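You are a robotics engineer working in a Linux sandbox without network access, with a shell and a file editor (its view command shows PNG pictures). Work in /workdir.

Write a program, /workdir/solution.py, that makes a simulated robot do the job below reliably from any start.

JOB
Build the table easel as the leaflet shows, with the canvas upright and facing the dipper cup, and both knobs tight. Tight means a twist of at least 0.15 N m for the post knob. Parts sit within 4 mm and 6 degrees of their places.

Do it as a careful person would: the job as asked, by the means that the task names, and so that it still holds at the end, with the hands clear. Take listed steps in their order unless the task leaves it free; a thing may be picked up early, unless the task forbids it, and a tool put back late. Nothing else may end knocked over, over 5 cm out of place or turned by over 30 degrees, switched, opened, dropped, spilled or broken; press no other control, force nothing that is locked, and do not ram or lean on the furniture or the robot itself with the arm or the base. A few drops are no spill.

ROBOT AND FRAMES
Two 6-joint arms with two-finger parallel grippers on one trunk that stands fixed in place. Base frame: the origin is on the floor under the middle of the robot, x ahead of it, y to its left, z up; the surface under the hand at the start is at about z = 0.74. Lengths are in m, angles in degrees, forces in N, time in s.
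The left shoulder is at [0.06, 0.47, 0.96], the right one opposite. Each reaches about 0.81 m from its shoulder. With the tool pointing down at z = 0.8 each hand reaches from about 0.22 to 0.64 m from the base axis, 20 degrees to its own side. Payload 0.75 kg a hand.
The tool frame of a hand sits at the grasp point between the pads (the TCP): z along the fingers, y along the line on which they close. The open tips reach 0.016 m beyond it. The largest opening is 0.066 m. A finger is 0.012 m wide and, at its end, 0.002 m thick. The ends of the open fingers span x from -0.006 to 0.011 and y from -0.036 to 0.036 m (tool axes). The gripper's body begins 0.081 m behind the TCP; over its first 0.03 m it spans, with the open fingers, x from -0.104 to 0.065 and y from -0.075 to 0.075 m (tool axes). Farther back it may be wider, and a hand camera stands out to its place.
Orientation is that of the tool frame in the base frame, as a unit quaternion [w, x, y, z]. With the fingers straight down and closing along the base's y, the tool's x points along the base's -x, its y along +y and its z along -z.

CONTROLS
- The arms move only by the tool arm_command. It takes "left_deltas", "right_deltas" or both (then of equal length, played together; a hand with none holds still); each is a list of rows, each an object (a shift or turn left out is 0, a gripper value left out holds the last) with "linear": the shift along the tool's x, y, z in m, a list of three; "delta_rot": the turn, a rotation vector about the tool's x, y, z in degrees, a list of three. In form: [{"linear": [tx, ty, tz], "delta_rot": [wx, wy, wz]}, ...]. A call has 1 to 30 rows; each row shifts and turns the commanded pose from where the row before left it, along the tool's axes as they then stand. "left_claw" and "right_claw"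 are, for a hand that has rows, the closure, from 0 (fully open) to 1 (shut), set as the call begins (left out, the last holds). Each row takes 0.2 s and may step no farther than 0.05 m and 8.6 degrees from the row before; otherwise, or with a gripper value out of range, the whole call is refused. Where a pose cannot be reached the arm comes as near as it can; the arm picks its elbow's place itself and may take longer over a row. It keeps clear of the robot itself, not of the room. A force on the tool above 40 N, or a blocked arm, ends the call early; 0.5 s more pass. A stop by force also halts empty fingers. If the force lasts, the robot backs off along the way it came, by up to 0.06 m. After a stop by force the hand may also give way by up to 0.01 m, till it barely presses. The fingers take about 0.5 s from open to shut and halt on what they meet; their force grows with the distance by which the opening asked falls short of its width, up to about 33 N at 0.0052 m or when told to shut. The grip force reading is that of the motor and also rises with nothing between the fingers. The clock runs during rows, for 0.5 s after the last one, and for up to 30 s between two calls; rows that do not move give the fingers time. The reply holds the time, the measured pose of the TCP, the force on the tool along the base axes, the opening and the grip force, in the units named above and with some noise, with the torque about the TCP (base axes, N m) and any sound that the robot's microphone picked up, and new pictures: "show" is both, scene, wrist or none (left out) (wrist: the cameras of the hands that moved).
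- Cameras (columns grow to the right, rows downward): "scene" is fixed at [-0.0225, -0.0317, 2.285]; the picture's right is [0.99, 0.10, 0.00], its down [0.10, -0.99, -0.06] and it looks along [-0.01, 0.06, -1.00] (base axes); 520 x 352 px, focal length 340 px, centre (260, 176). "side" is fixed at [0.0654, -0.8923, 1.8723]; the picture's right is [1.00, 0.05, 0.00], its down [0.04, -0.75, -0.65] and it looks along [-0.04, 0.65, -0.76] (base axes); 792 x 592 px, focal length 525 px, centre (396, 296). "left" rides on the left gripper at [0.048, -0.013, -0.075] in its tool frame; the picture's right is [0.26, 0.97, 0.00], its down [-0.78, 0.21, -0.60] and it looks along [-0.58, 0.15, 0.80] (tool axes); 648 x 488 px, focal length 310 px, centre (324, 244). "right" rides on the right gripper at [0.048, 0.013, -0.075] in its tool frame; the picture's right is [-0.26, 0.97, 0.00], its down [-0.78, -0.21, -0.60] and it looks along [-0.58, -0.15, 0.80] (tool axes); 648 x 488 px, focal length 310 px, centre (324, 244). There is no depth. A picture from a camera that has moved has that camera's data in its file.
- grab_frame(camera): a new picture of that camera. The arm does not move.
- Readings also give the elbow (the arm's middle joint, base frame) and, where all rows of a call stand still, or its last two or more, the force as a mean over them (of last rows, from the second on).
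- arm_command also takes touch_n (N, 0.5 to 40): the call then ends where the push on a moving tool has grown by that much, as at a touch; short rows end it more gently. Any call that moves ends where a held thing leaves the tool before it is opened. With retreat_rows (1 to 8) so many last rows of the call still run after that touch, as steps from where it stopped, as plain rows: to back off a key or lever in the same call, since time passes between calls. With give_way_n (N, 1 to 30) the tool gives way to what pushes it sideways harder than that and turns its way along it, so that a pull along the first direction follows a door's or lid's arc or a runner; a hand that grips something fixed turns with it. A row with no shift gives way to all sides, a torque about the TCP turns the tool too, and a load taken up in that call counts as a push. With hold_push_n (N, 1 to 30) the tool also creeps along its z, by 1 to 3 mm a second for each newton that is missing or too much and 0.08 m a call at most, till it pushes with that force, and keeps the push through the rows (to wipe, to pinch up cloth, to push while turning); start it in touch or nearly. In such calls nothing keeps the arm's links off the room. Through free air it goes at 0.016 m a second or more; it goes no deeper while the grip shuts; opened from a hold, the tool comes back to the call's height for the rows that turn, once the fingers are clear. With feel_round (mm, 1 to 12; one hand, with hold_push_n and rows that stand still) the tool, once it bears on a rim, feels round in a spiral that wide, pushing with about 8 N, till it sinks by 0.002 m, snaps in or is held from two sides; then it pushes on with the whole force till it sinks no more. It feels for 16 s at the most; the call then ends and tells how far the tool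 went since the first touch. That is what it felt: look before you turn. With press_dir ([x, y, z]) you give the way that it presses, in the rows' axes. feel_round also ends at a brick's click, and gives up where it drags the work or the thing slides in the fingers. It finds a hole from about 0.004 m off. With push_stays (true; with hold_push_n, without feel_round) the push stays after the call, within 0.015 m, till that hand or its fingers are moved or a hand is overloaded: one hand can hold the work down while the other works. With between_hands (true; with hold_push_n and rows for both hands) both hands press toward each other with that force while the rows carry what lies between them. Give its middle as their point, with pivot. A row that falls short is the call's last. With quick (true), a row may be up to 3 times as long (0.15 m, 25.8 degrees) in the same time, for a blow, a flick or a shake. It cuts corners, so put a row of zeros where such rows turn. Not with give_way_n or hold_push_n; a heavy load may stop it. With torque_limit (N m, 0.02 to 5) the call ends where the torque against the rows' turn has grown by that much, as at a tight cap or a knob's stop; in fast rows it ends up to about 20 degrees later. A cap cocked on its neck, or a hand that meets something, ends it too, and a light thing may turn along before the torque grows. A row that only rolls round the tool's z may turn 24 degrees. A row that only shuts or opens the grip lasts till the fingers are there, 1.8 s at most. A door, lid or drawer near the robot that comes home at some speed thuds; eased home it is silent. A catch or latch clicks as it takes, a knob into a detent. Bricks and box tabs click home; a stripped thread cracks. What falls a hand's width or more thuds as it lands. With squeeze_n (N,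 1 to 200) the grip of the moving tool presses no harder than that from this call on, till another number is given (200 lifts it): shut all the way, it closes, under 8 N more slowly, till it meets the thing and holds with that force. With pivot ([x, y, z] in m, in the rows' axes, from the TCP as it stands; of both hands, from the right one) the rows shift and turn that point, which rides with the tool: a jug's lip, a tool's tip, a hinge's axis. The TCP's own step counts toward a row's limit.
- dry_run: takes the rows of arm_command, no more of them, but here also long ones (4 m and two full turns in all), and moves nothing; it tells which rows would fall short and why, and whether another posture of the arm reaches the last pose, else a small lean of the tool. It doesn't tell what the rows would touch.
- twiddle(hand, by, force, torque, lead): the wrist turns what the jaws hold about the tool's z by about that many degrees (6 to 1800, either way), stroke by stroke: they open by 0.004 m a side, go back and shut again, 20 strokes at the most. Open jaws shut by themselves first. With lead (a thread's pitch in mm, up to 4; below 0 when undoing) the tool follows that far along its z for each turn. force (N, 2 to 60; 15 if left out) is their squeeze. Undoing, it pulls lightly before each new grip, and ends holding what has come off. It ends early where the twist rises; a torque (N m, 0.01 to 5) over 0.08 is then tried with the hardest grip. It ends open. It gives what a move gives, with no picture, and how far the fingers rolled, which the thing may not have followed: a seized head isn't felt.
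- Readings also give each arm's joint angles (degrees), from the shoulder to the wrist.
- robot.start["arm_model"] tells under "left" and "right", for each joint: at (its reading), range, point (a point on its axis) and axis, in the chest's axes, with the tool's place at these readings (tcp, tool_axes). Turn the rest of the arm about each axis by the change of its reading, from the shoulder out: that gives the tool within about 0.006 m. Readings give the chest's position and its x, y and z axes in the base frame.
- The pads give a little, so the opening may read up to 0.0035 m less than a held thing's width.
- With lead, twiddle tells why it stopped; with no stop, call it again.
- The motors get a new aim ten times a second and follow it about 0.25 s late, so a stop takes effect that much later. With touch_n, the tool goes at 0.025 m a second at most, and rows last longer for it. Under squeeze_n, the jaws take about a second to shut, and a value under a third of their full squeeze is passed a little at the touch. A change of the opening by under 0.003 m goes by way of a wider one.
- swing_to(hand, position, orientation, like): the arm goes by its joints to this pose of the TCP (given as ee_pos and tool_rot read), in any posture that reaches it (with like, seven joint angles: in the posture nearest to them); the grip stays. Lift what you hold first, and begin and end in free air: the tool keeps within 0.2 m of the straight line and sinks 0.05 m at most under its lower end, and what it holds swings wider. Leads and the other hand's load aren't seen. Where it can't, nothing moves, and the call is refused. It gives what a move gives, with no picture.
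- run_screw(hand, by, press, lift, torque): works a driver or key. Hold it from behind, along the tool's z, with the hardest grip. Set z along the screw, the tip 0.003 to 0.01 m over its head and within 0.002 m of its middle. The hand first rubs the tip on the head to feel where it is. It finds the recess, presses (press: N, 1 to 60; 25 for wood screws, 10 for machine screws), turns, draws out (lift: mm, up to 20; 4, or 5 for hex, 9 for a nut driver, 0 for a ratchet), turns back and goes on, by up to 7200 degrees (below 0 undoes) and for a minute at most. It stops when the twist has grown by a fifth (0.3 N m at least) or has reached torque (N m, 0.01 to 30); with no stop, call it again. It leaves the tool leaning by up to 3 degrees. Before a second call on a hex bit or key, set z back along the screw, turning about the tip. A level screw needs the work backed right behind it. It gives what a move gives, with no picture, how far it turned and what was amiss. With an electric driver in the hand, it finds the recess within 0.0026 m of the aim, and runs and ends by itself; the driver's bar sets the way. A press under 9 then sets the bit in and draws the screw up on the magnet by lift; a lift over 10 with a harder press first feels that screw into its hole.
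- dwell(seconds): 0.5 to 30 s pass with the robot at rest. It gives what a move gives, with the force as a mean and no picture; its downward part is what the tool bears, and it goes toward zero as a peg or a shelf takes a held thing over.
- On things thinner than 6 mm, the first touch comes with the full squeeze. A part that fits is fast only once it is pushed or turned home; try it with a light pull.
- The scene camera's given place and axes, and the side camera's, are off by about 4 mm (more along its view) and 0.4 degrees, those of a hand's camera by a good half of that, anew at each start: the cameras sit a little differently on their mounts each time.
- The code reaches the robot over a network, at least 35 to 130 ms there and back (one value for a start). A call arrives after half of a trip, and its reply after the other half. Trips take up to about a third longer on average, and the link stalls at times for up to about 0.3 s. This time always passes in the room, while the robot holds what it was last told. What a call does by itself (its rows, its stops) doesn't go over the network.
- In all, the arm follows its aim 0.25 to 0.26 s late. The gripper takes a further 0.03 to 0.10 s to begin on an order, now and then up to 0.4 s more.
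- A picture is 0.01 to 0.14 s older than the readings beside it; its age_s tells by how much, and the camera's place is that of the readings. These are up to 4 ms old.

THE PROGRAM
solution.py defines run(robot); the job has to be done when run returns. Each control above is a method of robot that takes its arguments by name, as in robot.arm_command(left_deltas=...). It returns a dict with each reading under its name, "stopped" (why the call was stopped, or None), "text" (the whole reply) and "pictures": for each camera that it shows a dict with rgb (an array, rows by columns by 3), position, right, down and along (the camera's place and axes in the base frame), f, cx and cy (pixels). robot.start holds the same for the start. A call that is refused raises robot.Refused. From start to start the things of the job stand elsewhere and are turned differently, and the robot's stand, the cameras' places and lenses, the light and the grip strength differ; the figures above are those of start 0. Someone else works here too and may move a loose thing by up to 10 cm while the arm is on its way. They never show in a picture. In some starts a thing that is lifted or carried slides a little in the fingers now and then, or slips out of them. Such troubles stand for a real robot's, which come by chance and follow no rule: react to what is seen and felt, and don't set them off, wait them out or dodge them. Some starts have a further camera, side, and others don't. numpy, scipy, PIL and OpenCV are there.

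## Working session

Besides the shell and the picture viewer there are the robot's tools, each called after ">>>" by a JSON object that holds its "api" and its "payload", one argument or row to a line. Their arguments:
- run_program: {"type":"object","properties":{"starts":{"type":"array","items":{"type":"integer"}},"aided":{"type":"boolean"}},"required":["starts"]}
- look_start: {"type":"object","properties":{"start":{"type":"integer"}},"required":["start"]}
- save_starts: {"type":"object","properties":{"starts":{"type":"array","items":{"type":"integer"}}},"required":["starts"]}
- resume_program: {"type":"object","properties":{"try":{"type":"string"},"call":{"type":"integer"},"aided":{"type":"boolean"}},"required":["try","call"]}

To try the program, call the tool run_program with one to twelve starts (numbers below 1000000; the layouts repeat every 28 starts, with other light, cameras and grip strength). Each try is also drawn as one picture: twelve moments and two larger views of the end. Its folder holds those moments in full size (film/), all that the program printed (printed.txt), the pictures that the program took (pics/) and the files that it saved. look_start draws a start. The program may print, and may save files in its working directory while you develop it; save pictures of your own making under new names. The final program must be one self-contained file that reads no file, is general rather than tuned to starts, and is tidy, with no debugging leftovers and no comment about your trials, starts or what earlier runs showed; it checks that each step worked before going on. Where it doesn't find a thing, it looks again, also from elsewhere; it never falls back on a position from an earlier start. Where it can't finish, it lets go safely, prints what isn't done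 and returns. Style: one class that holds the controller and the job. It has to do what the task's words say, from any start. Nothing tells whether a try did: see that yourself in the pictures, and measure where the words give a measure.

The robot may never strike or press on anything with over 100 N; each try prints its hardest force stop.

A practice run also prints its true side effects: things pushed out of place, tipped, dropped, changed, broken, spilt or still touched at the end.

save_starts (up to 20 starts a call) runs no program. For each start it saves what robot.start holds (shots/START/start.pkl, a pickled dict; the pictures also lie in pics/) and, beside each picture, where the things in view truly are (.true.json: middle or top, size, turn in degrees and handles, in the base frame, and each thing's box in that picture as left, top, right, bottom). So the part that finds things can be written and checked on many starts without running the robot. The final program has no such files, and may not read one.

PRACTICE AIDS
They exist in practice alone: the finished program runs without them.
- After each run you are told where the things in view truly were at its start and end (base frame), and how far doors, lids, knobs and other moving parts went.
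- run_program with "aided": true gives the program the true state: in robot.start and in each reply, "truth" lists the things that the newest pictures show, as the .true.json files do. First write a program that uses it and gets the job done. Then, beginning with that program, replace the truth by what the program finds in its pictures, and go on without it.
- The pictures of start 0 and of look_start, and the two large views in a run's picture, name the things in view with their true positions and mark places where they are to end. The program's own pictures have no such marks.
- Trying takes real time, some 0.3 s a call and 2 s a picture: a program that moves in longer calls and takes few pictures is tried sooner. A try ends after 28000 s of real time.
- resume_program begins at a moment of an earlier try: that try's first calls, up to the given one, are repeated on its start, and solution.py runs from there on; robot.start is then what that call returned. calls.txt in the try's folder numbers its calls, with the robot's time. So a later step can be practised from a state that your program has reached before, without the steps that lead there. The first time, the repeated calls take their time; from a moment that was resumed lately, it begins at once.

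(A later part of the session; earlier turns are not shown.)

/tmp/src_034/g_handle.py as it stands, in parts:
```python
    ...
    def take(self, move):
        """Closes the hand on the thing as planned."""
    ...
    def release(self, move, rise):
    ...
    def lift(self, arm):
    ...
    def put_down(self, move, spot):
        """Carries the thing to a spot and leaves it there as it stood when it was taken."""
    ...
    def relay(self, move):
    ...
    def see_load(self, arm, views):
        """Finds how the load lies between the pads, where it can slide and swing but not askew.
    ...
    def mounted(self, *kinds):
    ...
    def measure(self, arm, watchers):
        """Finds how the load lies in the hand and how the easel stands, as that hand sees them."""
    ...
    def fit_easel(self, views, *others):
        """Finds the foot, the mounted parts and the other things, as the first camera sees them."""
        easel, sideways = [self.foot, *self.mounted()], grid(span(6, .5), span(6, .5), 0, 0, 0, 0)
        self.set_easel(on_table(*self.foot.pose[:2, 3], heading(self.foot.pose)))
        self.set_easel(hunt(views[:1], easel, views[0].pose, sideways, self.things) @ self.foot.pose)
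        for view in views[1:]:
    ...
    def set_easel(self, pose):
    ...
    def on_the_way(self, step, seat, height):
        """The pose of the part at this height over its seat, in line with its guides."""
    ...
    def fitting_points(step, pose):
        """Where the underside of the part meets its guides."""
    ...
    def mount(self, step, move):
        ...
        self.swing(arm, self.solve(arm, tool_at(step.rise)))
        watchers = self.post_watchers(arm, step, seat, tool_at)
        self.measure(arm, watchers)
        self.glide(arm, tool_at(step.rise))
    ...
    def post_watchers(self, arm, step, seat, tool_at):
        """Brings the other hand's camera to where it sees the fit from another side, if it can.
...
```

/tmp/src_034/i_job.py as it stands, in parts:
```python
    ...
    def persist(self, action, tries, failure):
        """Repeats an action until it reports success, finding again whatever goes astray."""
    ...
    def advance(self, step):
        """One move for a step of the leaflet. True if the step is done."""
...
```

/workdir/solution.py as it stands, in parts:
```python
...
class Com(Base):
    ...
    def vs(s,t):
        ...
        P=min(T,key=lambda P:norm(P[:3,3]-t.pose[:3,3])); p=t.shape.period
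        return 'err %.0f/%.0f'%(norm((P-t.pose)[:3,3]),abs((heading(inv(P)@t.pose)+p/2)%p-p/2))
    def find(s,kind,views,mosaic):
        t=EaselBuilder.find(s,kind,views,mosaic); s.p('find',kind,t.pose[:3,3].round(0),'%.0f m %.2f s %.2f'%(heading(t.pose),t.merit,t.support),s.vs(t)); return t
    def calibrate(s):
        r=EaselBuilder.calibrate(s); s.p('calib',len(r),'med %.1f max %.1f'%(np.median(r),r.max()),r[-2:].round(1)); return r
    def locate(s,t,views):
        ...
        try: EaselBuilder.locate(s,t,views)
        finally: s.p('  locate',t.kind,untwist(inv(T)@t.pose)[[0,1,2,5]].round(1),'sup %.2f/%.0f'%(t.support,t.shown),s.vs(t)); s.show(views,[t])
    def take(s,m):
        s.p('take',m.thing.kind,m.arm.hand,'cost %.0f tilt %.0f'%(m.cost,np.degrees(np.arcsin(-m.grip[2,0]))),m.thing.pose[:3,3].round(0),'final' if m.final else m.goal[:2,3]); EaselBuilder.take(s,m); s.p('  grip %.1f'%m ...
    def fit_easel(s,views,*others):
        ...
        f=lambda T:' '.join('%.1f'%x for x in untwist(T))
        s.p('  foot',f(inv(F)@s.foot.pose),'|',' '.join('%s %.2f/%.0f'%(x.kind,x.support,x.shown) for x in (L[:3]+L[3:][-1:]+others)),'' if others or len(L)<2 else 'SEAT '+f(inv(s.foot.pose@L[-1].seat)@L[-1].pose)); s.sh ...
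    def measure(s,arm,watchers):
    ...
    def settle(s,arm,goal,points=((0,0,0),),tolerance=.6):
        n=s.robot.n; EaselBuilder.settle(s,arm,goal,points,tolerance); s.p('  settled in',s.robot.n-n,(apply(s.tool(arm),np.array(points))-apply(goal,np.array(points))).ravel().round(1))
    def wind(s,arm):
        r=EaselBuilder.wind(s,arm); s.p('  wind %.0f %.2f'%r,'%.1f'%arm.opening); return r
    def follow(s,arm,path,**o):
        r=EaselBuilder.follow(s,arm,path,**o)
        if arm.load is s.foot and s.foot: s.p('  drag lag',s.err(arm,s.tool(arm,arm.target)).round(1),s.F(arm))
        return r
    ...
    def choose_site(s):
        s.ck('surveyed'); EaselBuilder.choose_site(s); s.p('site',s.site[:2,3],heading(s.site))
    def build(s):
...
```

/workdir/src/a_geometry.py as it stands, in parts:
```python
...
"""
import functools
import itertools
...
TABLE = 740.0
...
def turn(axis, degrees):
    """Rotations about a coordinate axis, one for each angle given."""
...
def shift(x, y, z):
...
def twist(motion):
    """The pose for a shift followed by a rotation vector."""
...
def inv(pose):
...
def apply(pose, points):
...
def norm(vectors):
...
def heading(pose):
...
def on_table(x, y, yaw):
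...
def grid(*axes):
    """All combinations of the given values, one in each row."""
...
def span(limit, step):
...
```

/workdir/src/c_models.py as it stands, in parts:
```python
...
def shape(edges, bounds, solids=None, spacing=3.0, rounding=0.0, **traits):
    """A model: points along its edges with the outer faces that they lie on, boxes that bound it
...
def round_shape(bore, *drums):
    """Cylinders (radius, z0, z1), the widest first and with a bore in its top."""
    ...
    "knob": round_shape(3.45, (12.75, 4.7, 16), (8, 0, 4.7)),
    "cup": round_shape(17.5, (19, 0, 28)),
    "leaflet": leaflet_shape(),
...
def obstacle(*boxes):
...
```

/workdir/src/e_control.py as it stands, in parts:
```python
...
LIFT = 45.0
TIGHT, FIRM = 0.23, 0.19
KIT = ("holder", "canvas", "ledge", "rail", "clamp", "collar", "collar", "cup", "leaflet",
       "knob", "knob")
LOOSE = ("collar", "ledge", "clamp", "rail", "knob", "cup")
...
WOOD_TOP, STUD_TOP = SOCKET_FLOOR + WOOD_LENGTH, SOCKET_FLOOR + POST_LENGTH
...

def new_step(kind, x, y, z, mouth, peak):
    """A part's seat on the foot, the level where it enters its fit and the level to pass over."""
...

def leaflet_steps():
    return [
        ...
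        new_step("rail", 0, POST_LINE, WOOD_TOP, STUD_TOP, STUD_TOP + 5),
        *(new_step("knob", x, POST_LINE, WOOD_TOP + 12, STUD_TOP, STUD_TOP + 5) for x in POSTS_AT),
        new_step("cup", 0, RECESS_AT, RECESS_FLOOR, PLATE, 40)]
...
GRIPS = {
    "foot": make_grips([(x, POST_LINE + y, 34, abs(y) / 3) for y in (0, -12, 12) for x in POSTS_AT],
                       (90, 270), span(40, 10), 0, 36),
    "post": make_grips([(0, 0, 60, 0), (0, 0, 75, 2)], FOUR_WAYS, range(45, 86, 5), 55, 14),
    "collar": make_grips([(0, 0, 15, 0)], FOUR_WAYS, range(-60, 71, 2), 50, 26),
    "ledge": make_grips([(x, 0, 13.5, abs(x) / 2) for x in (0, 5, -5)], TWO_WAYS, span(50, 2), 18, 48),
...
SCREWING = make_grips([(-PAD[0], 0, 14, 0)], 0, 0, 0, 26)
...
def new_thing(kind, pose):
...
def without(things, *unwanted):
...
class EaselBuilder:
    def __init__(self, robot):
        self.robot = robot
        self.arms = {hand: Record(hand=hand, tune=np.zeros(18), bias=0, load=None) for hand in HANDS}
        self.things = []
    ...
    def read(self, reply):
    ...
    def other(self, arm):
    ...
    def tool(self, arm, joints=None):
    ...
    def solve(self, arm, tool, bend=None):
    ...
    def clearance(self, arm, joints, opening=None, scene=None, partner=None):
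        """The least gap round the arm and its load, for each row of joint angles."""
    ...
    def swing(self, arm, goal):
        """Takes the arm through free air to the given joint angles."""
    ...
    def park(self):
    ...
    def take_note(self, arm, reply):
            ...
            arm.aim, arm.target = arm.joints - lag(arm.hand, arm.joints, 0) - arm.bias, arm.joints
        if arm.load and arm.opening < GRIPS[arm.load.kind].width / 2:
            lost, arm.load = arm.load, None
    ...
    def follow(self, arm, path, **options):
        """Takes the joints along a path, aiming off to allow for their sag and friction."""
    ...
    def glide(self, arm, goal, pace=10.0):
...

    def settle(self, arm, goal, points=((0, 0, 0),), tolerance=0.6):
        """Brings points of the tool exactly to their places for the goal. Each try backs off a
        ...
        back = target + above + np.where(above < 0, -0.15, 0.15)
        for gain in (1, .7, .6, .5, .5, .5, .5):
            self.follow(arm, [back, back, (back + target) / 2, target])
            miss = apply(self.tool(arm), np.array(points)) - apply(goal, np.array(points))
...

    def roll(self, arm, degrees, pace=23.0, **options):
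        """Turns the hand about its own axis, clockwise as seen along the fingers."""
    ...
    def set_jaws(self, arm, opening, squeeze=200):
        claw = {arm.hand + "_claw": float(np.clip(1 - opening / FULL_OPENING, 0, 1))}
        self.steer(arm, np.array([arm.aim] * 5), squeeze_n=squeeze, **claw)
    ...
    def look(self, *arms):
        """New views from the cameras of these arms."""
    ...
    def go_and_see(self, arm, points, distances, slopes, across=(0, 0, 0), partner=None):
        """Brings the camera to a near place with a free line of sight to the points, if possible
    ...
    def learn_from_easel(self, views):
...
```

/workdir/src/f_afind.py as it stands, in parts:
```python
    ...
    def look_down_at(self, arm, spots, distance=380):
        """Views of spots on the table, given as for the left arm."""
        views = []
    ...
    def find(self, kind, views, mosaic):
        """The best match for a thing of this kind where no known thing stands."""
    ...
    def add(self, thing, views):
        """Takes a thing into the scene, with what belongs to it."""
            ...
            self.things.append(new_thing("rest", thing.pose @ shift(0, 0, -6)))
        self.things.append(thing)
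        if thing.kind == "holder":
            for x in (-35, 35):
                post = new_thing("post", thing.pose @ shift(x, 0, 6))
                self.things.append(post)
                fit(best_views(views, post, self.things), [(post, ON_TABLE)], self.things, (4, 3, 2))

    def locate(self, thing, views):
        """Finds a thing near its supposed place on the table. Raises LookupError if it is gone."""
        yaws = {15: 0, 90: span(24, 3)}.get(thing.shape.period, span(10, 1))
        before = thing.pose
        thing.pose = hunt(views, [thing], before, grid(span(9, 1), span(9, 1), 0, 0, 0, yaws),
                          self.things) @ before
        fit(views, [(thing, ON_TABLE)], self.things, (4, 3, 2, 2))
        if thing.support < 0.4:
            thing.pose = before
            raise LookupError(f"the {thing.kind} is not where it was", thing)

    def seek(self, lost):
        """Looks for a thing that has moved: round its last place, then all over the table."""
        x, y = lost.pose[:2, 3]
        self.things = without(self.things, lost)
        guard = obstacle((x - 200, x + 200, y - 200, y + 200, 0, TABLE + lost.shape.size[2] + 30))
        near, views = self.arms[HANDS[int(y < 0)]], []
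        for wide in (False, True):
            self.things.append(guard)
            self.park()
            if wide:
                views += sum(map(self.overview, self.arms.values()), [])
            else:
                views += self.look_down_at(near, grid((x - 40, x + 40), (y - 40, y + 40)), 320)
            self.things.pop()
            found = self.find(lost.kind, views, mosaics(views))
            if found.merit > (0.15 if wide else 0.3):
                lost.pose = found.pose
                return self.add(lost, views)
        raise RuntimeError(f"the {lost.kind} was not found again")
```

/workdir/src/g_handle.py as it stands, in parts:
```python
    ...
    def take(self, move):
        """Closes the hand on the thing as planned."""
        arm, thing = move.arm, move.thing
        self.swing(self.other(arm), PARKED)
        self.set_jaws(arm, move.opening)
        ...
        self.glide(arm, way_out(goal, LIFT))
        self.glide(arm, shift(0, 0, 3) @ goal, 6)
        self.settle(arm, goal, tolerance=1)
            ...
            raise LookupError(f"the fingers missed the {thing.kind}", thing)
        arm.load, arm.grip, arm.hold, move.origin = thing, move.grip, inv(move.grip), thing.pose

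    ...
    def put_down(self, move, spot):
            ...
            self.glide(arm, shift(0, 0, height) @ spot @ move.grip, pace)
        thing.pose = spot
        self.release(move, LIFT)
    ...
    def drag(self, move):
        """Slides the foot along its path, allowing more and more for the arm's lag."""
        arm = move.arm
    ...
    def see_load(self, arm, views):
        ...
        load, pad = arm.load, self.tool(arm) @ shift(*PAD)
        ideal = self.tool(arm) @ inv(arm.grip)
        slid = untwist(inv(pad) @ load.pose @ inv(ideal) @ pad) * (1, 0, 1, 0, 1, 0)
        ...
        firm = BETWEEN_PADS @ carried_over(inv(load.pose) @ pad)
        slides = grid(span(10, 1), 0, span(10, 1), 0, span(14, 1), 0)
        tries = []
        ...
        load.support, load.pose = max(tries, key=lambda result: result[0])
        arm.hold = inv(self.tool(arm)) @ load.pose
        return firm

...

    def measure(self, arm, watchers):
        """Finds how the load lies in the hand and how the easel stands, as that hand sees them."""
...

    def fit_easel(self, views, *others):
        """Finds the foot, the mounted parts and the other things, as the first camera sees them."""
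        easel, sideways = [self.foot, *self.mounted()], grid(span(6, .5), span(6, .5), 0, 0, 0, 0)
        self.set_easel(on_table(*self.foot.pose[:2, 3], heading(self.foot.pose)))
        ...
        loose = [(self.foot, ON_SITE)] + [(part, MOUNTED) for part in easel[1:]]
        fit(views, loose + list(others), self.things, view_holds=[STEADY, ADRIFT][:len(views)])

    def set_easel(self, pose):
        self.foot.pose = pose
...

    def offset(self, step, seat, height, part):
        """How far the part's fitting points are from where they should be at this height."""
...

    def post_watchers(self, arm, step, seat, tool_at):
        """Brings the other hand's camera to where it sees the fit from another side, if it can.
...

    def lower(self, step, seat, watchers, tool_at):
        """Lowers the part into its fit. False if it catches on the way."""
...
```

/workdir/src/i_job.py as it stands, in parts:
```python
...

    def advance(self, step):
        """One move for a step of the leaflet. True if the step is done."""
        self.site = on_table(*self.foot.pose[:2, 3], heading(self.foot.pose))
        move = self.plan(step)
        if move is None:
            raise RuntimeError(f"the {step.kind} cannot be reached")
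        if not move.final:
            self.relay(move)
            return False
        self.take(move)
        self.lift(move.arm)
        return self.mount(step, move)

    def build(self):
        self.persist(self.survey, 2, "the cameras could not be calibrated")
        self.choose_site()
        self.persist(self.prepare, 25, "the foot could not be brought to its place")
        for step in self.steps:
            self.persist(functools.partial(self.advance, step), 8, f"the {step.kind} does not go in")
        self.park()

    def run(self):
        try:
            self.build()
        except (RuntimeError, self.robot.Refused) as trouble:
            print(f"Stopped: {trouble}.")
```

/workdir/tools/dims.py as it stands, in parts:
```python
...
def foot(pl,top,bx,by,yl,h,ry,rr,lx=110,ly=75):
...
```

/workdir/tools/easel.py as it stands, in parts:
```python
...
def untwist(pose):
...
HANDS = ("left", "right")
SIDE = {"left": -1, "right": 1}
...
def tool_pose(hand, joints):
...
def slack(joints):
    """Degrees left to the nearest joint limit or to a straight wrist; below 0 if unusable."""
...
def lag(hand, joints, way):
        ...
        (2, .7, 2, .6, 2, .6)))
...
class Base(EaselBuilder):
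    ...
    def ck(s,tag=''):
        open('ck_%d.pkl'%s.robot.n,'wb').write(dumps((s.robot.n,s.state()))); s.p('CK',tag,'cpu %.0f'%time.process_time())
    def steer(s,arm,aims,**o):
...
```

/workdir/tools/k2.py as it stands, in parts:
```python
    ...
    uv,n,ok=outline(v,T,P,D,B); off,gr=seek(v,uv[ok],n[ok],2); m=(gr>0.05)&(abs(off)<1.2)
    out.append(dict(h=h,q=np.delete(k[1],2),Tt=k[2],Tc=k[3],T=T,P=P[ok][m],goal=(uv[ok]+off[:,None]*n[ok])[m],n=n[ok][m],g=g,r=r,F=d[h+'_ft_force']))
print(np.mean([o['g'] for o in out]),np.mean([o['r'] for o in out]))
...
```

```bash
cd /workdir; cat > /tmp/ed1.py <<'E'
import re
def sub(f,a,b,n=1):
    s=open(f).read(); assert s.count(a)>=1,(f,a); open(f,'w').write(s.replace(a,b,n))
def between(f,a,b,new):
    s=open(f).read(); i=s.index(a); j=s.index(b,i) if b else len(s); open(f,'w').write(s[:i]+new+s[j:])
E
cat > /tmp/e.py <<'E'
exec(open('/tmp/ed1.py').read())
sub('src/a_geometry.py','import functools','import contextlib\nimport functools')
sub('src/c_models.py','round_shape(17.5,','round_shape(18.2,')
C='src/e_control.py'
sub(C,'''TIGHT, FIRM = 0.23, 0.19
''','''TIGHT, FIRM = 0.23, 0.19
STROKE, FREE_THREAD = 300, 5 * 360
''')
between(C,'def new_step','def leaflet_steps','''def new_step(kind, x, y, z, mouth, peak, home=-1.5):
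    """A part's seat on the foot, and three heights over it: where the part enters its fit, where it
    passes over all that is in the way, and how far down the hand takes it."""
    return Record(kind=kind, seat=shift(x, y, z), entry=mouth - z, rise=peak + 15 - z, home=home,
                  part=None, prepared=kind not in LOOSE)


''')
sub(C,'WOOD_TOP + 12, STUD_TOP, STUD_TOP + 5) for','WOOD_TOP + 12, STUD_TOP, STUD_TOP + 5, 4.5) for')
sub(C,'arm.opening < GRIPS[arm.load.kind].width / 2','arm.opening < GRIPS[arm.load.kind].width - 6')
sub(C,'tolerance=0.6):','tolerance=0.7):')
sub(C,'''        for gain in (1, .7, .6, .5, .5, .5, .5):
            self.follow(arm, [back, back, (back + target) / 2, target])''','''        for gain in (1, .7, .5, .5):
            self.follow(arm, [back, *np.linspace(back, target, 10)])''')
sub(C,'''    def roll(self''','''    def rub(self, arm, goal, points, radius):
        """Eases off and takes points of the tool twice round their places for the goal."""
        drift = (apply(self.tool(arm), points) - apply(goal, points)).mean(0)
        angles = np.linspace(0, 4 * np.pi, 28)
        swell = np.sqrt(np.clip(np.sin(angles / 4), 0, 1))
        motions = shift(radius * swell * np.cos(angles) - swell * drift[X] / 2,
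                        radius * swell * np.sin(angles) - swell * drift[Y] / 2, 2 * swell)
        self.follow(arm, self.solve(arm, motions @ goal))

    def roll(self''')
F='src/f_afind.py'
sub(F,'''        """Views of spots on the table, given as for the left arm."""''','''        """Views of spots on the table from high above."""''')
between(F,'''        self.things.append(thing)
        if thing.kind == "holder":''','    def locate','''        self.things.append(thing)
        if thing.kind == "foot":
            self.foot = thing
            self.set_easel(thing.pose)
            self.things += self.mounted()
        if thing.kind == "holder":
            posts = [new_thing("post", thing.pose @ shift(x, 0, 6)) for x in (-35, 35)]
            for post in posts:
                fit(best_views(views, post, self.things), [(post, ON_TABLE)], self.things, (4, 3, 2))
            self.things += sorted(posts, key=lambda post: post.support)[len(self.mounted("post")):]

    def belongings(self, thing):
        """What stands on a thing or under it, and so moves with it."""
        kinds = {"post": ("holder", "post"), "canvas": ("rest",)}.get(thing.kind, ())
        others = [other for other in self.things if other.kind in kinds and other.seat is None]
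        return self.mounted() if thing is self.foot else others

''')
between(F,'    def seek',None,'''    def seek(self, lost):
        """Looks for a thing that has moved: round its last place, then all over the table."""
        x, y = lost.pose[:2, 3]
        group = [lost, *self.belongings(lost)]
        top = TABLE + 30 + max(thing.shape.size[Z] for thing in group)
        guard = obstacle((x - 200, x + 200, y - 200, y + 200, 0, top))
        self.things = without(self.things, *group)
        near, views = self.arms[HANDS[int(y < 0)]], []
        for wide in (False, True):
            self.park()
            self.things.append(guard)
            if wide:
                views += sum(map(self.overview, self.arms.values()), [])
            else:
                views += self.look_down_at(near, grid((x - 40, x + 40), (y - 40, y + 40)), 320)
            self.things.pop()
            found = self.find("holder" if lost.kind == "post" else lost.kind, views, mosaics(views))
            if found.merit > (0.15 if wide else 0.3):
                return self.add(found, views)
        raise RuntimeError(f"the {lost.kind} was not found again")
''')
G='src/g_handle.py'
sub(G,'''        self.glide(arm, shift(0, 0, 3) @ goal, 6)''','''        self.glide(arm, shift(0, 0, 6) @ goal, 6)''')
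sub(G,'''        arm.load, arm.grip, arm.hold, move.origin = thing, move.grip, inv(move.grip), thing.pose''','''        arm.load, arm.move, arm.hold, move.origin = thing, move, inv(move.grip), thing.pose''')
sub(G,'inv(arm.grip)','inv(arm.move.grip)')
between(G,'''        arm, thing = move.arm, move.thing
        self.swing(arm, self.solve(arm, shift(0, 0, LIFT) @ spot @ move.grip))''','        thing.pose = spot','''        arm, thing, goal = move.arm, move.thing, spot @ inv(move.arm.hold)
        self.swing(arm, self.solve(arm, shift(0, 0, LIFT) @ goal))
        for height, pace in ((LIFT, 10), (6, 6), (-1.5, 2)):
            self.glide(arm, shift(0, 0, height) @ goal, pace)
''')
sub(G,'''        """Slides the foot along its path, allowing more and more for the arm's lag."""''','''        """Slides the foot along its path and looks where it has got to."""''')
between(G,'        slides = grid(span(10, 1), 0','        arm.hold = inv(self.tool(arm)) @ load.pose\n        return firm','''        before = load.pose
        fit(views, [(load, firm)], self.things, (6, 4, 3, 2))
        if load.support < 0.8:
            unmoved = load.support + 0.08, load.pose
            load.pose, slides = before, grid(span(10, 1), 0, span(10, 1), 0, span(14, 1), 0)
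            load.pose = hunt(views, [load], pad, slides, self.things) @ before
            fit(views, [(load, firm)], self.things, (6, 4, 3, 2))
            _, load.pose = max(unmoved, (load.support, load.pose), key=first)
''')
sub(G,'        arm.hold = inv(self.tool(arm)) @ load.pose\n        return firm','        return firm')
between(G,'    def measure','    def fit_easel','''    def measure(self, watchers):
        """Finds how the load lies in the first watcher's hand and how the easel stands, as that
        hand sees them. False if the easel does not show where it should."""
        arm, views = watchers[0], self.look(*watchers)
        easel_shows = self.fit_easel(views, (arm.load, self.see_load(arm, views[:1])))
        arm.hold = inv(self.tool(arm)) @ arm.load.pose
        return easel_shows

''')
sub(G,'''        """Finds the foot, the mounted parts and the other things, as the first camera sees them."""''','''        """Finds the foot, the mounted parts and the other things, as the first camera sees them.
        False if the easel does not show where it should."""''')
sub(G,'''view_holds=[STEADY, ADRIFT][:len(views)])
''','''view_holds=[STEADY, ADRIFT][:len(views)])
        return np.average([p.support for p in easel], weights=[p.shown + 0.1 for p in easel]) > 0.4
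''')
between(G,'    def offset','    def post_watchers','''    def height_over(self, step, seat, part):
        """How high the part's highest fitting point stands over its seat."""
        return self.fitting_points(step, inv(self.foot.pose @ seat) @ part.pose)[:, Z].max()

    def mount(self, step, move):
        """Carries the part over its seat, lowers it home and sees that it stays there."""
        arm, part = move.arm, move.thing
        seat = step.seat @ turn(Z, 90 * np.round(heading(inv(self.foot.pose) @ move.goal) / 90))

        def tool_at(height):
            return self.on_the_way(step, seat, height) @ inv(arm.hold)

        if step.kind == "knob":
            seat = seat @ turn(Z, STROKE / 2 + SIDE[arm.hand] * self.solve(arm, tool_at(0))[5])
        self.swing(arm, self.solve(arm, tool_at(step.rise)))
        watchers, expected = self.post_watchers(arm, step, seat, tool_at), self.foot.pose
        if not (self.measure(watchers) and self.insert(step, seat, watchers, tool_at)):
            self.set_easel(expected)
            self.glide(arm, tool_at(step.rise))
            self.put_down(move, move.origin)
            raise LookupError(f"the {part.kind} found no way in", self.foot)
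        if step.kind == "knob":
            self.tighten(move, self.on_the_way(step, seat, 3) @ move.grip)
        self.release(move, step.rise)
        self.confirm(step, part, seat, watchers)

''')
between(G,'    def lower',None,'''    def insert(self, step, seat, watchers, tool_at):
        """Tries the measured place and others round it. False if the part is still in the hand
        and not home; one that slips out here may well have fallen home."""
        arm, asides = watchers[0], sorted(1.2 * grid(span(1, 1), span(1, 1), 0), key=norm)
        with contextlib.suppress(LookupError):
            self.glide(arm, tool_at(step.rise))
            for aside in (shift(*aside) for aside in asides[:1] + asides):
                self.glide(arm, tool_at(step.entry + 7), 6)
                self.measure(watchers)
                self.settle(arm, aside @ tool_at(step.entry + 2), self.fitting_points(step, arm.hold))
                if self.lower(step, seat, watchers, lambda height: aside @ tool_at(height)):
                    return True
        return not arm.load

    def lower(self, step, seat, watchers, tool_at):
        """Lowers the part into its fit and rubs it round where it catches. False if it stays caught."""
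        arm, inside = watchers[0], max(step.entry - 7, step.home)
        stages = np.linspace(inside, step.home, int(np.ceil((inside - step.home - 1) / 32)) + 1)
        for height in stages:
            at_an_end = height in (inside, step.home)
            limit = height + (3.8 if at_an_end else 7)
            self.glide(arm, tool_at(height), 1.5 if height == inside else 5)
            for radius in (2.5, 5):
                if step.kind != "knob" and self.height_over(step, seat, arm.load) > limit:
                    self.rub(arm, tool_at(height), self.fitting_points(step, arm.hold), radius)
            if at_an_end:
                self.measure(watchers)
            if self.height_over(step, seat, arm.load) > limit:
                return False
        return True

    def confirm(self, step, part, seat, watchers):
        """Sees that the part is on its seat, if need be from a second place."""
        step.part, part.seat = part, seat
        for again in (False, True):
            if again:
                self.set_easel(self.foot.pose)
                self.park()
                watchers = watchers[:1]
                self.go_and_see(watchers[0], apply(part.pose, part.shape.points[::9]), (220, 260),
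                                (30, 45, 60))
            views = self.look(*watchers)
            if self.fit_easel(views) and part.support > 0.45:
                return self.learn_from_easel(views)
        step.part = part.seat = None
        raise LookupError(f"the {part.kind} is not on its seat", part)

    # ------------------------------------------------------------ screwing

    def tighten(self, move, goal):
        """Screws the knob down its stud, stroke by stroke, until it resists as a tight one does."""
        arm, total, firm_strokes = move.arm, 0, 0
        centred = arm.load and norm((arm.hold - inv(move.grip))[:2, 3]) < 2.5
        arm.load = None
        while total < 2.5 * FREE_THREAD:
            if total or not centred:
                self.regrip(move, goal)
            turned, greatest = self.wind(arm, brisk=total < FREE_THREAD - 1)
            total, firm_strokes = total + max(turned, 60), firm_strokes + (greatest > FIRM)
            if total > FREE_THREAD and (greatest > TIGHT or firm_strokes > 1):
                return
        raise RuntimeError("a knob does not become tight")

    def regrip(self, move, goal):
        """Opens, winds the wrist back above the knob and closes on it again."""
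        arm = move.arm
        self.set_jaws(arm, 44)
        self.glide(arm, shift(0, 0, 10) @ self.tool(arm, arm.target), 5)
        self.roll(arm, SIDE[arm.hand] * (self.solve(arm, goal) - arm.target)[5])
        self.settle(arm, goal, tolerance=1)
        self.set_jaws(arm, 0)
        if abs(arm.opening + 1 - SCREWING.width) > 3:
            self.release(move, LIFT)
            raise LookupError("the knob is not on its stud", move.thing)

    def wind(self, arm, brisk):
        """One stroke of the wrist: in one go while the thread runs free, else in steps that get
        shorter as the twist grows. Gives the angle turned and the greatest twist."""
        start = arm.target[5]
        greatest = felt = stalled = 0
        if brisk:
            self.roll(arm, STROKE, pace=12, torque_limit=0.1)
        while abs(arm.target[5] - start) < STROKE - 10 and greatest < TIGHT and stalled < 20:
            degrees = np.clip((TIGHT - felt) / 0.01, 3, 18)
            replies = [self.roll(arm, degrees, pace=10)]
            axis = self.tool(arm)[:3, Z]
            while len(replies) < (3 if -axis @ replies[0][arm.hand + "_wrist_torque"] > 0.1 else 1):
                replies.append(self.robot.dwell(seconds=0.5))
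            felt = -axis @ np.mean([reply[arm.hand + "_wrist_torque"] for reply in replies], axis=0)
            stalled = stalled + degrees if greatest > max(felt, 0.12) else 0
            greatest = max(greatest, felt)
        return abs(arm.target[5] - start), greatest
''')
J='src/i_job.py'
between(J,'    def advance',None,'''    def advance(self, step):
        """One move for a step of the leaflet. True if the step is done."""
        if not self.mounted():
            self.persist(self.prepare, 25, "the foot could not be brought to its place")
        self.site = on_table(*self.foot.pose[:2, 3], heading(self.foot.pose))
        move = self.plan(step)
        if move is None:
            raise RuntimeError(f"the {step.kind} cannot be reached")
        if move.final:
            self.take(move)
            self.lift(move.arm)
            self.mount(step, move)
        else:
            self.relay(move)
        return move.final

    def build(self):
        self.persist(self.survey, 2, "the cameras could not be calibrated")
        self.choose_site()
        for step in self.steps:
            self.persist(functools.partial(self.advance, step), 8, f"the {step.kind} does not go in")

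    def withdraw(self):
        """Leaves what a hand still holds, where it was taken from if the way is open, and parks."""
        troubles = RuntimeError, LookupError, self.robot.Refused
        for arm in self.arms.values():
            with contextlib.suppress(*troubles):
                if arm.load and self.clearance(arm, arm.joints) > 2:
                    self.put_down(arm.move, arm.move.origin)
            with contextlib.suppress(*troubles):
                if arm.load or arm.opening < 30:
                    self.release(arm.move, LIFT)
        with contextlib.suppress(*troubles):
            self.park()

    def run(self):
        try:
            self.build()
        except (RuntimeError, LookupError, ValueError, self.robot.Refused) as trouble:
            print(f"Stopped: {trouble}.")
        self.withdraw()
        missing = [step.kind for step in self.steps if not step.part]
        print(f"Not done: {', '.join(missing)}." if missing else "The easel is built.")
''')
open(J,'a').write('\n')
E
python3 /tmp/e.py && sed -n 1,12p src/z_main.py
```

```text
def run(robot):
    EaselBuilder(robot).run()
```

```bash
cd /workdir; cat > /tmp/e.py <<'E'
exec(open('/tmp/ed1.py').read())
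C='src/e_control.py'; F='src/f_afind.py'; G='src/g_handle.py'; J='src/i_job.py'
sub(C,'''        self.arms = {hand: Record(hand=hand, tune=np.zeros(18), bias=0, load=None) for hand in HANDS}''','''        self.arms = {hand: Record(hand=hand, tune=np.zeros(18), bias=0, load=None, shut=False)
                     for hand in HANDS}''')
sub(C,'''        claw = {arm.hand + "_claw"''','''        arm.shut = opening == 0
        claw = {arm.hand + "_claw"''')
sub(F,'''        self.things = without(self.things, *group)
        near, views = self.arms[HANDS[int(y < 0)]], []
        for wide in (False, True):
            self.park()
            self.things.append(guard)
            if wide:
''','''        self.withdraw()
        self.things = without(self.things, *group)
        near, views = self.arms[HANDS[int(y < 0)]], []
        for wide in (False, True):
            self.things.append(guard)
            self.park()
            if wide:
''')
sub(G,'''        self.set_easel(on_table(*self.foot.pose[:2, 3], heading(self.foot.pose)))
        self.set_easel(hunt(''','''        before = on_table(*self.foot.pose[:2, 3], heading(self.foot.pose))
        self.set_easel(before)
        self.set_easel(hunt(''')
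sub(G,'''        return np.average([p.support for p in easel], weights=[p.shown + 0.1 for p in easel]) > 0.4
''','''        shows = np.average([p.support for p in easel], weights=[p.shown + 0.1 for p in easel]) > 0.4
        if not shows:
            self.set_easel(before)
        return shows
''')
sub(G,'''        watchers, expected = self.post_watchers(arm, step, seat, tool_at), self.foot.pose
''','''        watchers = self.post_watchers(arm, step, seat, tool_at)
''')
sub(G,'''            self.set_easel(expected)
''','')
sub(G,'''        arm, total, firm_strokes = move.arm, 0, 0
''','''        arm, total, greatest, firm_strokes = move.arm, 0, 0, 0
''')
sub(G,'brisk=total < FREE_THREAD - 1)','brisk=total < FREE_THREAD - 1 and greatest < 0.15)')
sub(G,'if total > FREE_THREAD and (greatest > TIGHT or firm_strokes > 1):','if greatest > TIGHT or firm_strokes > 1:')
sub(G,'''        self.set_jaws(arm, 0)
        if not -3.5''','''        arm.move, move.origin = move, thing.pose
        self.set_jaws(arm, 0)
        if not -3.5''')
sub(G,'arm.load, arm.move, arm.hold, move.origin = thing, move, inv(move.grip), thing.pose','arm.load, arm.hold = thing, inv(move.grip)')
sub(J,'if arm.load or arm.opening < 30:','if arm.shut:')
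E
python3 /tmp/e.py; cat > exp/common.py <<'E'
import resource
class Com(Base):
    def err(s,arm,goal,pt=(0,0,0)):
        T=s.tool(arm); return np.r_[(apply(T,np.array([pt]))-apply(goal,np.array([pt])))[0],untwist(T@inv(goal))[3:]]
    def F(s,arm): return s.robot.last[arm.hand+'_ft_force']
    def look(s,*arms):
        s.looked=EaselBuilder.look(s,*arms); return s.looked
    def vs(s,t):
        T=[tpose(x) for x in s.robot.seen.values() if KIND.get(x['name'])==t.kind]
        if not T: return ''
        P=min(T,key=lambda P:norm(P[:3,3]-t.pose[:3,3])); p=t.shape.period
        return 'err %.0f/%.0f'%(norm((P-t.pose)[:3,3]),abs((heading(inv(P)@t.pose)+p/2)%p-p/2))
    def find(s,kind,views,mosaic):
        t=EaselBuilder.find(s,kind,views,mosaic); s.p('find',kind,t.pose[:3,3].round(0),'%.0f m %.2f s %.2f'%(heading(t.pose),t.merit,t.support),s.vs(t)); return t
    def add(s,t,views):
        EaselBuilder.add(s,t,views)
        if t.kind=='holder': s.p('posts',['%.2f'%p.support for p in s.get('post')])
    def seek(s,lost):
        s.ck('seek '+lost.kind); s.p('  at',lost.pose[:3,3].round(0))
        try: EaselBuilder.seek(s,lost)
        finally: s.tr(lost.kind)
    def calibrate(s):
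        r=EaselBuilder.calibrate(s); s.p('calib',len(r),'med %.1f max %.1f'%(np.median(r),r.max()),r[-2:].round(1)); return r
    def locate(s,t,views):
        T=t.pose
        try: EaselBuilder.locate(s,t,views)
        finally: s.p('  locate',t.kind,untwist(inv(T)@t.pose)[[0,1,2,5]].round(1),'sup %.2f/%.0f'%(t.support,t.shown),s.vs(t)); s.show(views,[t])
    def take(s,m):
        s.p('take',m.thing.kind,m.arm.hand,'cost %.0f tilt %.0f'%(m.cost,np.degrees(np.arcsin(-m.grip[2,0]))),m.thing.pose[:3,3].round(0),'final' if m.final else m.goal[:2,3]); EaselBuilder.take(s,m); s.p('  grip %.1f'%m.arm.opening,s.robot.last[m.arm.hand+'_grasp_force'],s.err(m.arm,m.thing.pose@m.grip).round(1))
    def fit_easel(s,views,*others):
        F=s.foot.pose; r=EaselBuilder.fit_easel(s,views,*others); others=[o[0] for o in others]; L=[s.foot,*s.mounted()]
        f=lambda T:' '.join('%.1f'%x for x in untwist(T))
        s.p('  foot' if r else '  NOFOOT',f(inv(F)@s.foot.pose),'|',' '.join('%s %.2f/%.0f'%(x.kind,x.support,x.shown) for x in (L[:3]+L[3:][-1:]+others)),'' if others or len(L)<2 else 'SEAT '+f(inv(s.foot.pose@L[-1].seat)@L[-1].pose)); s.show(views,L+list(others)); return r
    def measure(s,watchers):
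        arm=watchers[0]; H=arm.hold; r=EaselBuilder.measure(s,watchers); s.p('  hold',untwist(inv(H)@arm.hold).round(1),len(watchers)); return r
    def lower(s,step,seat,watchers,tool_at):
        s.said=None; r=EaselBuilder.lower(s,step,seat,watchers,tool_at); s.p('  LOWER',step.kind,r); return r
    def height_over(s,step,seat,part):
        h=EaselBuilder.height_over(s,step,seat,part); arm=[a for a in s.arms.values() if a.load is part][0]
        if s.said!=s.robot.n:
            o=s.fitting_points(step,part.pose)-s.fitting_points(step,s.on_the_way(step,seat,h)); s.said=s.robot.n
            s.p('  h %.1f'%h,o[:1+(step.kind in('ledge','clamp','rail','canvas'))].ravel().round(1),s.F(arm))
        return h
    def rub(s,arm,goal,points,radius):
        s.p('  RUB',radius); EaselBuilder.rub(s,arm,goal,points,radius)
    def settle(s,arm,goal,points=((0,0,0),),tolerance=.7):
        n=s.robot.n; EaselBuilder.settle(s,arm,goal,points,tolerance); s.p('  settled in',s.robot.n-n,(apply(s.tool(arm),np.array(points))-apply(goal,np.array(points))).ravel().round(1))
    def wind(s,arm,brisk):
        n=s.robot.n; r=EaselBuilder.wind(s,arm,brisk); s.p('  wind %.0f %.2f'%r,'%.1f'%arm.opening,s.robot.n-n,'tz %.2f'%(-s.tool(arm)[:3,2]@s.robot.last[arm.hand+'_wrist_torque'])); return r
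    def follow(s,arm,path,**o):
        r=EaselBuilder.follow(s,arm,path,**o)
        if arm.load is s.foot and s.foot: s.p('  drag lag',s.err(arm,s.tool(arm,arm.target)).round(1),s.F(arm))
        return r
    def prepare(s):
        s.ck('prepare'); return EaselBuilder.prepare(s)
    def advance(s,step):
        s.ck('step %s rss %d'%(step.kind,resource.getrusage(0).ru_maxrss/1024)); return EaselBuilder.advance(s,step)
    def choose_site(s):
        s.ck('surveyed'); EaselBuilder.choose_site(s); s.p('site',s.site[:2,3],heading(s.site))
    def withdraw(s):
        if __import__('sys').exc_info()[0] is None: s.ck('withdraw')
        EaselBuilder.withdraw(s)
    def build(s):
        try:
            if not s.sightings: s.persist(s.survey,2,'calib')
            if s.site is None: s.choose_site()
            for step in s.steps:
                if not step.part: s.persist(functools.partial(s.advance,step),8,step.kind)
        except Exception: traceback.print_exc(file=__import__('sys').stdout); raise
E
./mkx.sh full; cat va; cat tools/virt*.py 2>/dev/null | head -80; ls tools
```

```text
#!/bin/bash
export OMP_NUM_THREADS=1 OPENBLAS_NUM_THREADS=1
echo "$@" | tr ' ' '\n' | timeout 560 xargs -P2 -n1 /workdir/py /workdir/tools/virt.py 2>&1 | grep "^[0-9]" | sort -n
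from sets import *
from lay import truth
class V(Base):
    def __init__(s,k):
        s.arms={h:Record(hand=h,tune=np.zeros(18),load=None,joints=PARKED,opening=66,bias=0) for h in HANDS}; s.steps=leaflet_steps(); s.random=np.random.default_rng(0)
        T=tthings(k) if k in SETS else [new_thing(KIND[t['name']],tpose(t)) for t in truth(k) if t['name'] in KIND]
        s.things=T; g=s.get
        if not g('holder'): a,b=g('post'); P=a.pose.copy(); P[:3,3]=(a.pose[:3,3]+b.pose[:3,3])/2-(0,0,6); T.append(new_thing('holder',P))
        if not g('rest'): T.append(new_thing('rest',g('canvas')[0].pose@shift(0,0,-6)))
        s.foot=g('foot')[0]
        ys=np.hstack([apply(t.pose,t.shape.points)[:,1] for t in T if t.kind!='leaflet'])
        T.append(obstacle((170,1000,max(450,ys.max()+50),900,0,830),(170,1000,-900,min(-450,ys.min()-50),0,830)))
def d(m):
    x=''
    if m.thing.kind in AWKWARD_GRIPS:
        g=AWKWARD_GRIPS[m.thing.kind]; i=np.where(abs(g.tool-m.grip).max((1,2))<1e-9)[0]
        if len(i) and not m.final:
            p=(m.grip@shift(*PAD))[:3,3]; r=untwist(g.pulled[i[0]]); x='*(x%.0f z%.0f t%.0f l%.0f s%.0f)'%(p[0],p[2],np.degrees(np.arcsin(-m.grip[2,0])),r[3],r[5])
    return '%s%s%.0f%s'%(m.thing.kind[:4],m.arm.hand[0].upper(),m.cost,x)
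def sim(k):
    c=V(k); o=[]; t0=time.time()
    try:
        c.choose_site(); o.append('site %.0f %.0f %.0f'%(*c.site[:2,3],heading(c.site)))
        for rnd in range(4):
            path,_=c.foot_path(c.site)
            if rnd and not c.swept(path,c.loose_parts()): break
            for st in c.steps:
                if st.kind in LOOSE and c.candidates(st):
                    m=c.plan_clearing(st,path)
                    if m: o.append('clr:'+d(m)); m.thing.pose=m.goal
        else: o.append('FAIL clear')
        for _ in range(5):
            path,_=c.foot_path(c.site); m=c.plan_drag(path); o.append('drag%s%d/%.0f'%(m.arm.hand[0].upper(),len(m.path),m.cost+5*len(m.path)+30*(len(m.path)==25))); c.foot.pose=m.path[-1]
            if len(m.path)==len(path): break
        for st in c.steps:
            if not [t for t in c.get(st.kind) if t.seat is None]: o.append('(none)'); continue
            for _ in range(4):
                m=c.plan(st)
                if not m: o.append('FAIL '+st.kind); return
                o.append(('' if m.final else 'rel:')+d(m)); m.thing.pose=m.goal
                if m.final: st.part=m.thing; m.thing.seat=inv(c.site)@m.goal; break
            else: o.append('FAIL loop'); return
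    except Exception as e: o.append('FAIL %r'%e); traceback.print_exc()
    finally: print(k,' '.join(o),'%.0fs'%(time.time()-t0),flush=True)
    return c
if __name__=='__main__':
    for k in map(int,sys.argv[1:]): sim(k)
base.py
calib_sets.py
devlib.py
dims.py
easel.py
geo.py
k.py
k2.pkl
k2.py
k3.py
lagfit.py
lay.py
lay2.py
off.py
sets.py
virt.py
vis.py
```

```bash
cd /workdir; cat > tools/mock.py <<'E'
from virt import *
import virt
class Rob:
    class Refused(Exception): pass
    n=0; t=0; seen={}; truth=None
    def dwell(s,seconds): s.n+=1; return s.c.reply()
class M(V):
    """kinematic stand-in: arms go where they are sent, vision finds things where they are supposed"""
    def __init__(s,k):
        V.__init__(s,k); s.robot=Rob(); s.robot.c=s; s.sightings=[1]; s.site=None; s.k=k; s.spun=0; s.notes=[]; s.low=99
        for a in s.arms.values(): a.aim=a.target=a.joints; a.way=np.zeros(6); a.shut=False
    def reply(s,arm=None):
        s.robot.n+=1
        for a in s.arms.values():
            if a.load: a.load.pose=s.tool(a)@a.hold
        r={'stopped':None}
        for h,a in s.arms.items(): r[h+'_wrist_torque']=-s.tool(a)[:3,2]*(.04+max(0,s.spun-2160)*.007)
        return r
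    def steer(s,arm,aims,**o):
        t=tool_pose(arm.hand,np.vstack([arm.aim,aims])); st=untwist(inv(t[:-1])@t[1:])
        roll=norm(st[:,:5])<1e-3
        if not (norm(st[:,:3]).max()<50 and (norm(st[:,3:])<np.where(roll,24,8.6)).all()): s.notes.append('ROW %s'%st[norm(st[:,3:]).argmax()].round(1))
        if slack(aims).min()<-.5: s.notes.append('LIMIT %s'%aims[slack(aims).argmin()].round(0))
        if arm.shut and not arm.load: s.spun+=SIDE[arm.hand]*(arm.target-arm.joints)[5]
        arm.aim=aims[-1]; arm.joints=arm.target; s.robot.t+=.2*len(aims)+1.5; return s.reply()
    def swing_leg(s,arm,joints):
        arm.way=np.tanh((joints-arm.joints)/.3); arm.aim=joints-lag(arm.hand,joints,arm.way); arm.joints=arm.target=joints; s.robot.t+=2.2; s.reply()
    def set_jaws(s,arm,opening,squeeze=200):
        EaselBuilder.set_jaws(s,arm,opening); arm.opening=opening or GRIPS[arm.move.thing.kind].width-1
    def look(s,*arms): s.robot.t+=1; s.robot.n+=1; return [None]*len(arms)
    def locate(s,t,v): pass
    def see_load(s,arm,v): pass
    def learn_from_easel(s,v): s.spun=0
    def fit_easel(s,v,*o):
        s.set_easel(s.foot.pose)
        for p in s.mounted(): p.support=1
        return True
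    def post_watchers(s,*a):
        w=EaselBuilder.post_watchers(s,*a)
        if len(w)<2: s.notes.append('alone:'+a[1].kind)
        return w
    def build(s):
        s.choose_site()
        for step in s.steps:
            if s.get(step.kind): s.persist(functools.partial(s.advance,step),8,step.kind)
def mock(k):
    t=time.time(); c=M(k)
    try: c.build(); c.withdraw(); r='ok'
    except Exception as e: r='FAIL %r %s %s'%(e,[s.kind for s in c.steps if not s.part][:1],[f.name for f in traceback.extract_tb(e.__traceback__)][2:])
    print(k,r,c.robot.n,'calls %.0f s'%c.robot.t,' '.join(dict.fromkeys(c.notes)),'cpu %.0f'%(time.time()-t),flush=True); return c
if __name__=='__main__':
    for k in map(int,sys.argv[1:]): mock(k)
E
cat > vm <<'E'
#!/bin/bash
export OMP_NUM_THREADS=1 OPENBLAS_NUM_THREADS=1
echo "$@" | tr ' ' '\n' | timeout 560 xargs -P2 -n1 /workdir/py /workdir/tools/mock.py 2>&1 | sort -n
E
chmod +x vm; time ./vm 13 0
```

```text
0 ok 634 calls 1479 s alone:cup cpu 48
13 ok 649 calls 1513 s alone:cup cpu 53
real	0m54.143s
user	1m38.136s
sys	0m3.722s
```

```bash
cd /workdir; time ./vm 6 11 19 20 22 7 24 1 3 4 5 10
```

```text
1 ok 624 calls 1448 s alone:cup cpu 53
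3 ok 641 calls 1491 s alone:cup cpu 47
4 ok 625 calls 1447 s alone:cup cpu 52
5 ok 604 calls 1404 s alone:cup cpu 44
6 ok 619 calls 1439 s alone:cup cpu 66
7 ok 648 calls 1502 s alone:cup cpu 63
10 ok 623 calls 1448 s alone:cup cpu 44
11 ok 654 calls 1517 s alone:cup cpu 82
19 ok 623 calls 1445 s alone:cup cpu 58
20 ok 612 calls 1423 s alone:cup cpu 45
22 ok 625 calls 1453 s alone:cup cpu 48
24 ok 651 calls 1521 s alone:cup cpu 72
real	5m48.217s
user	10m53.293s
sys	0m25.163s
```

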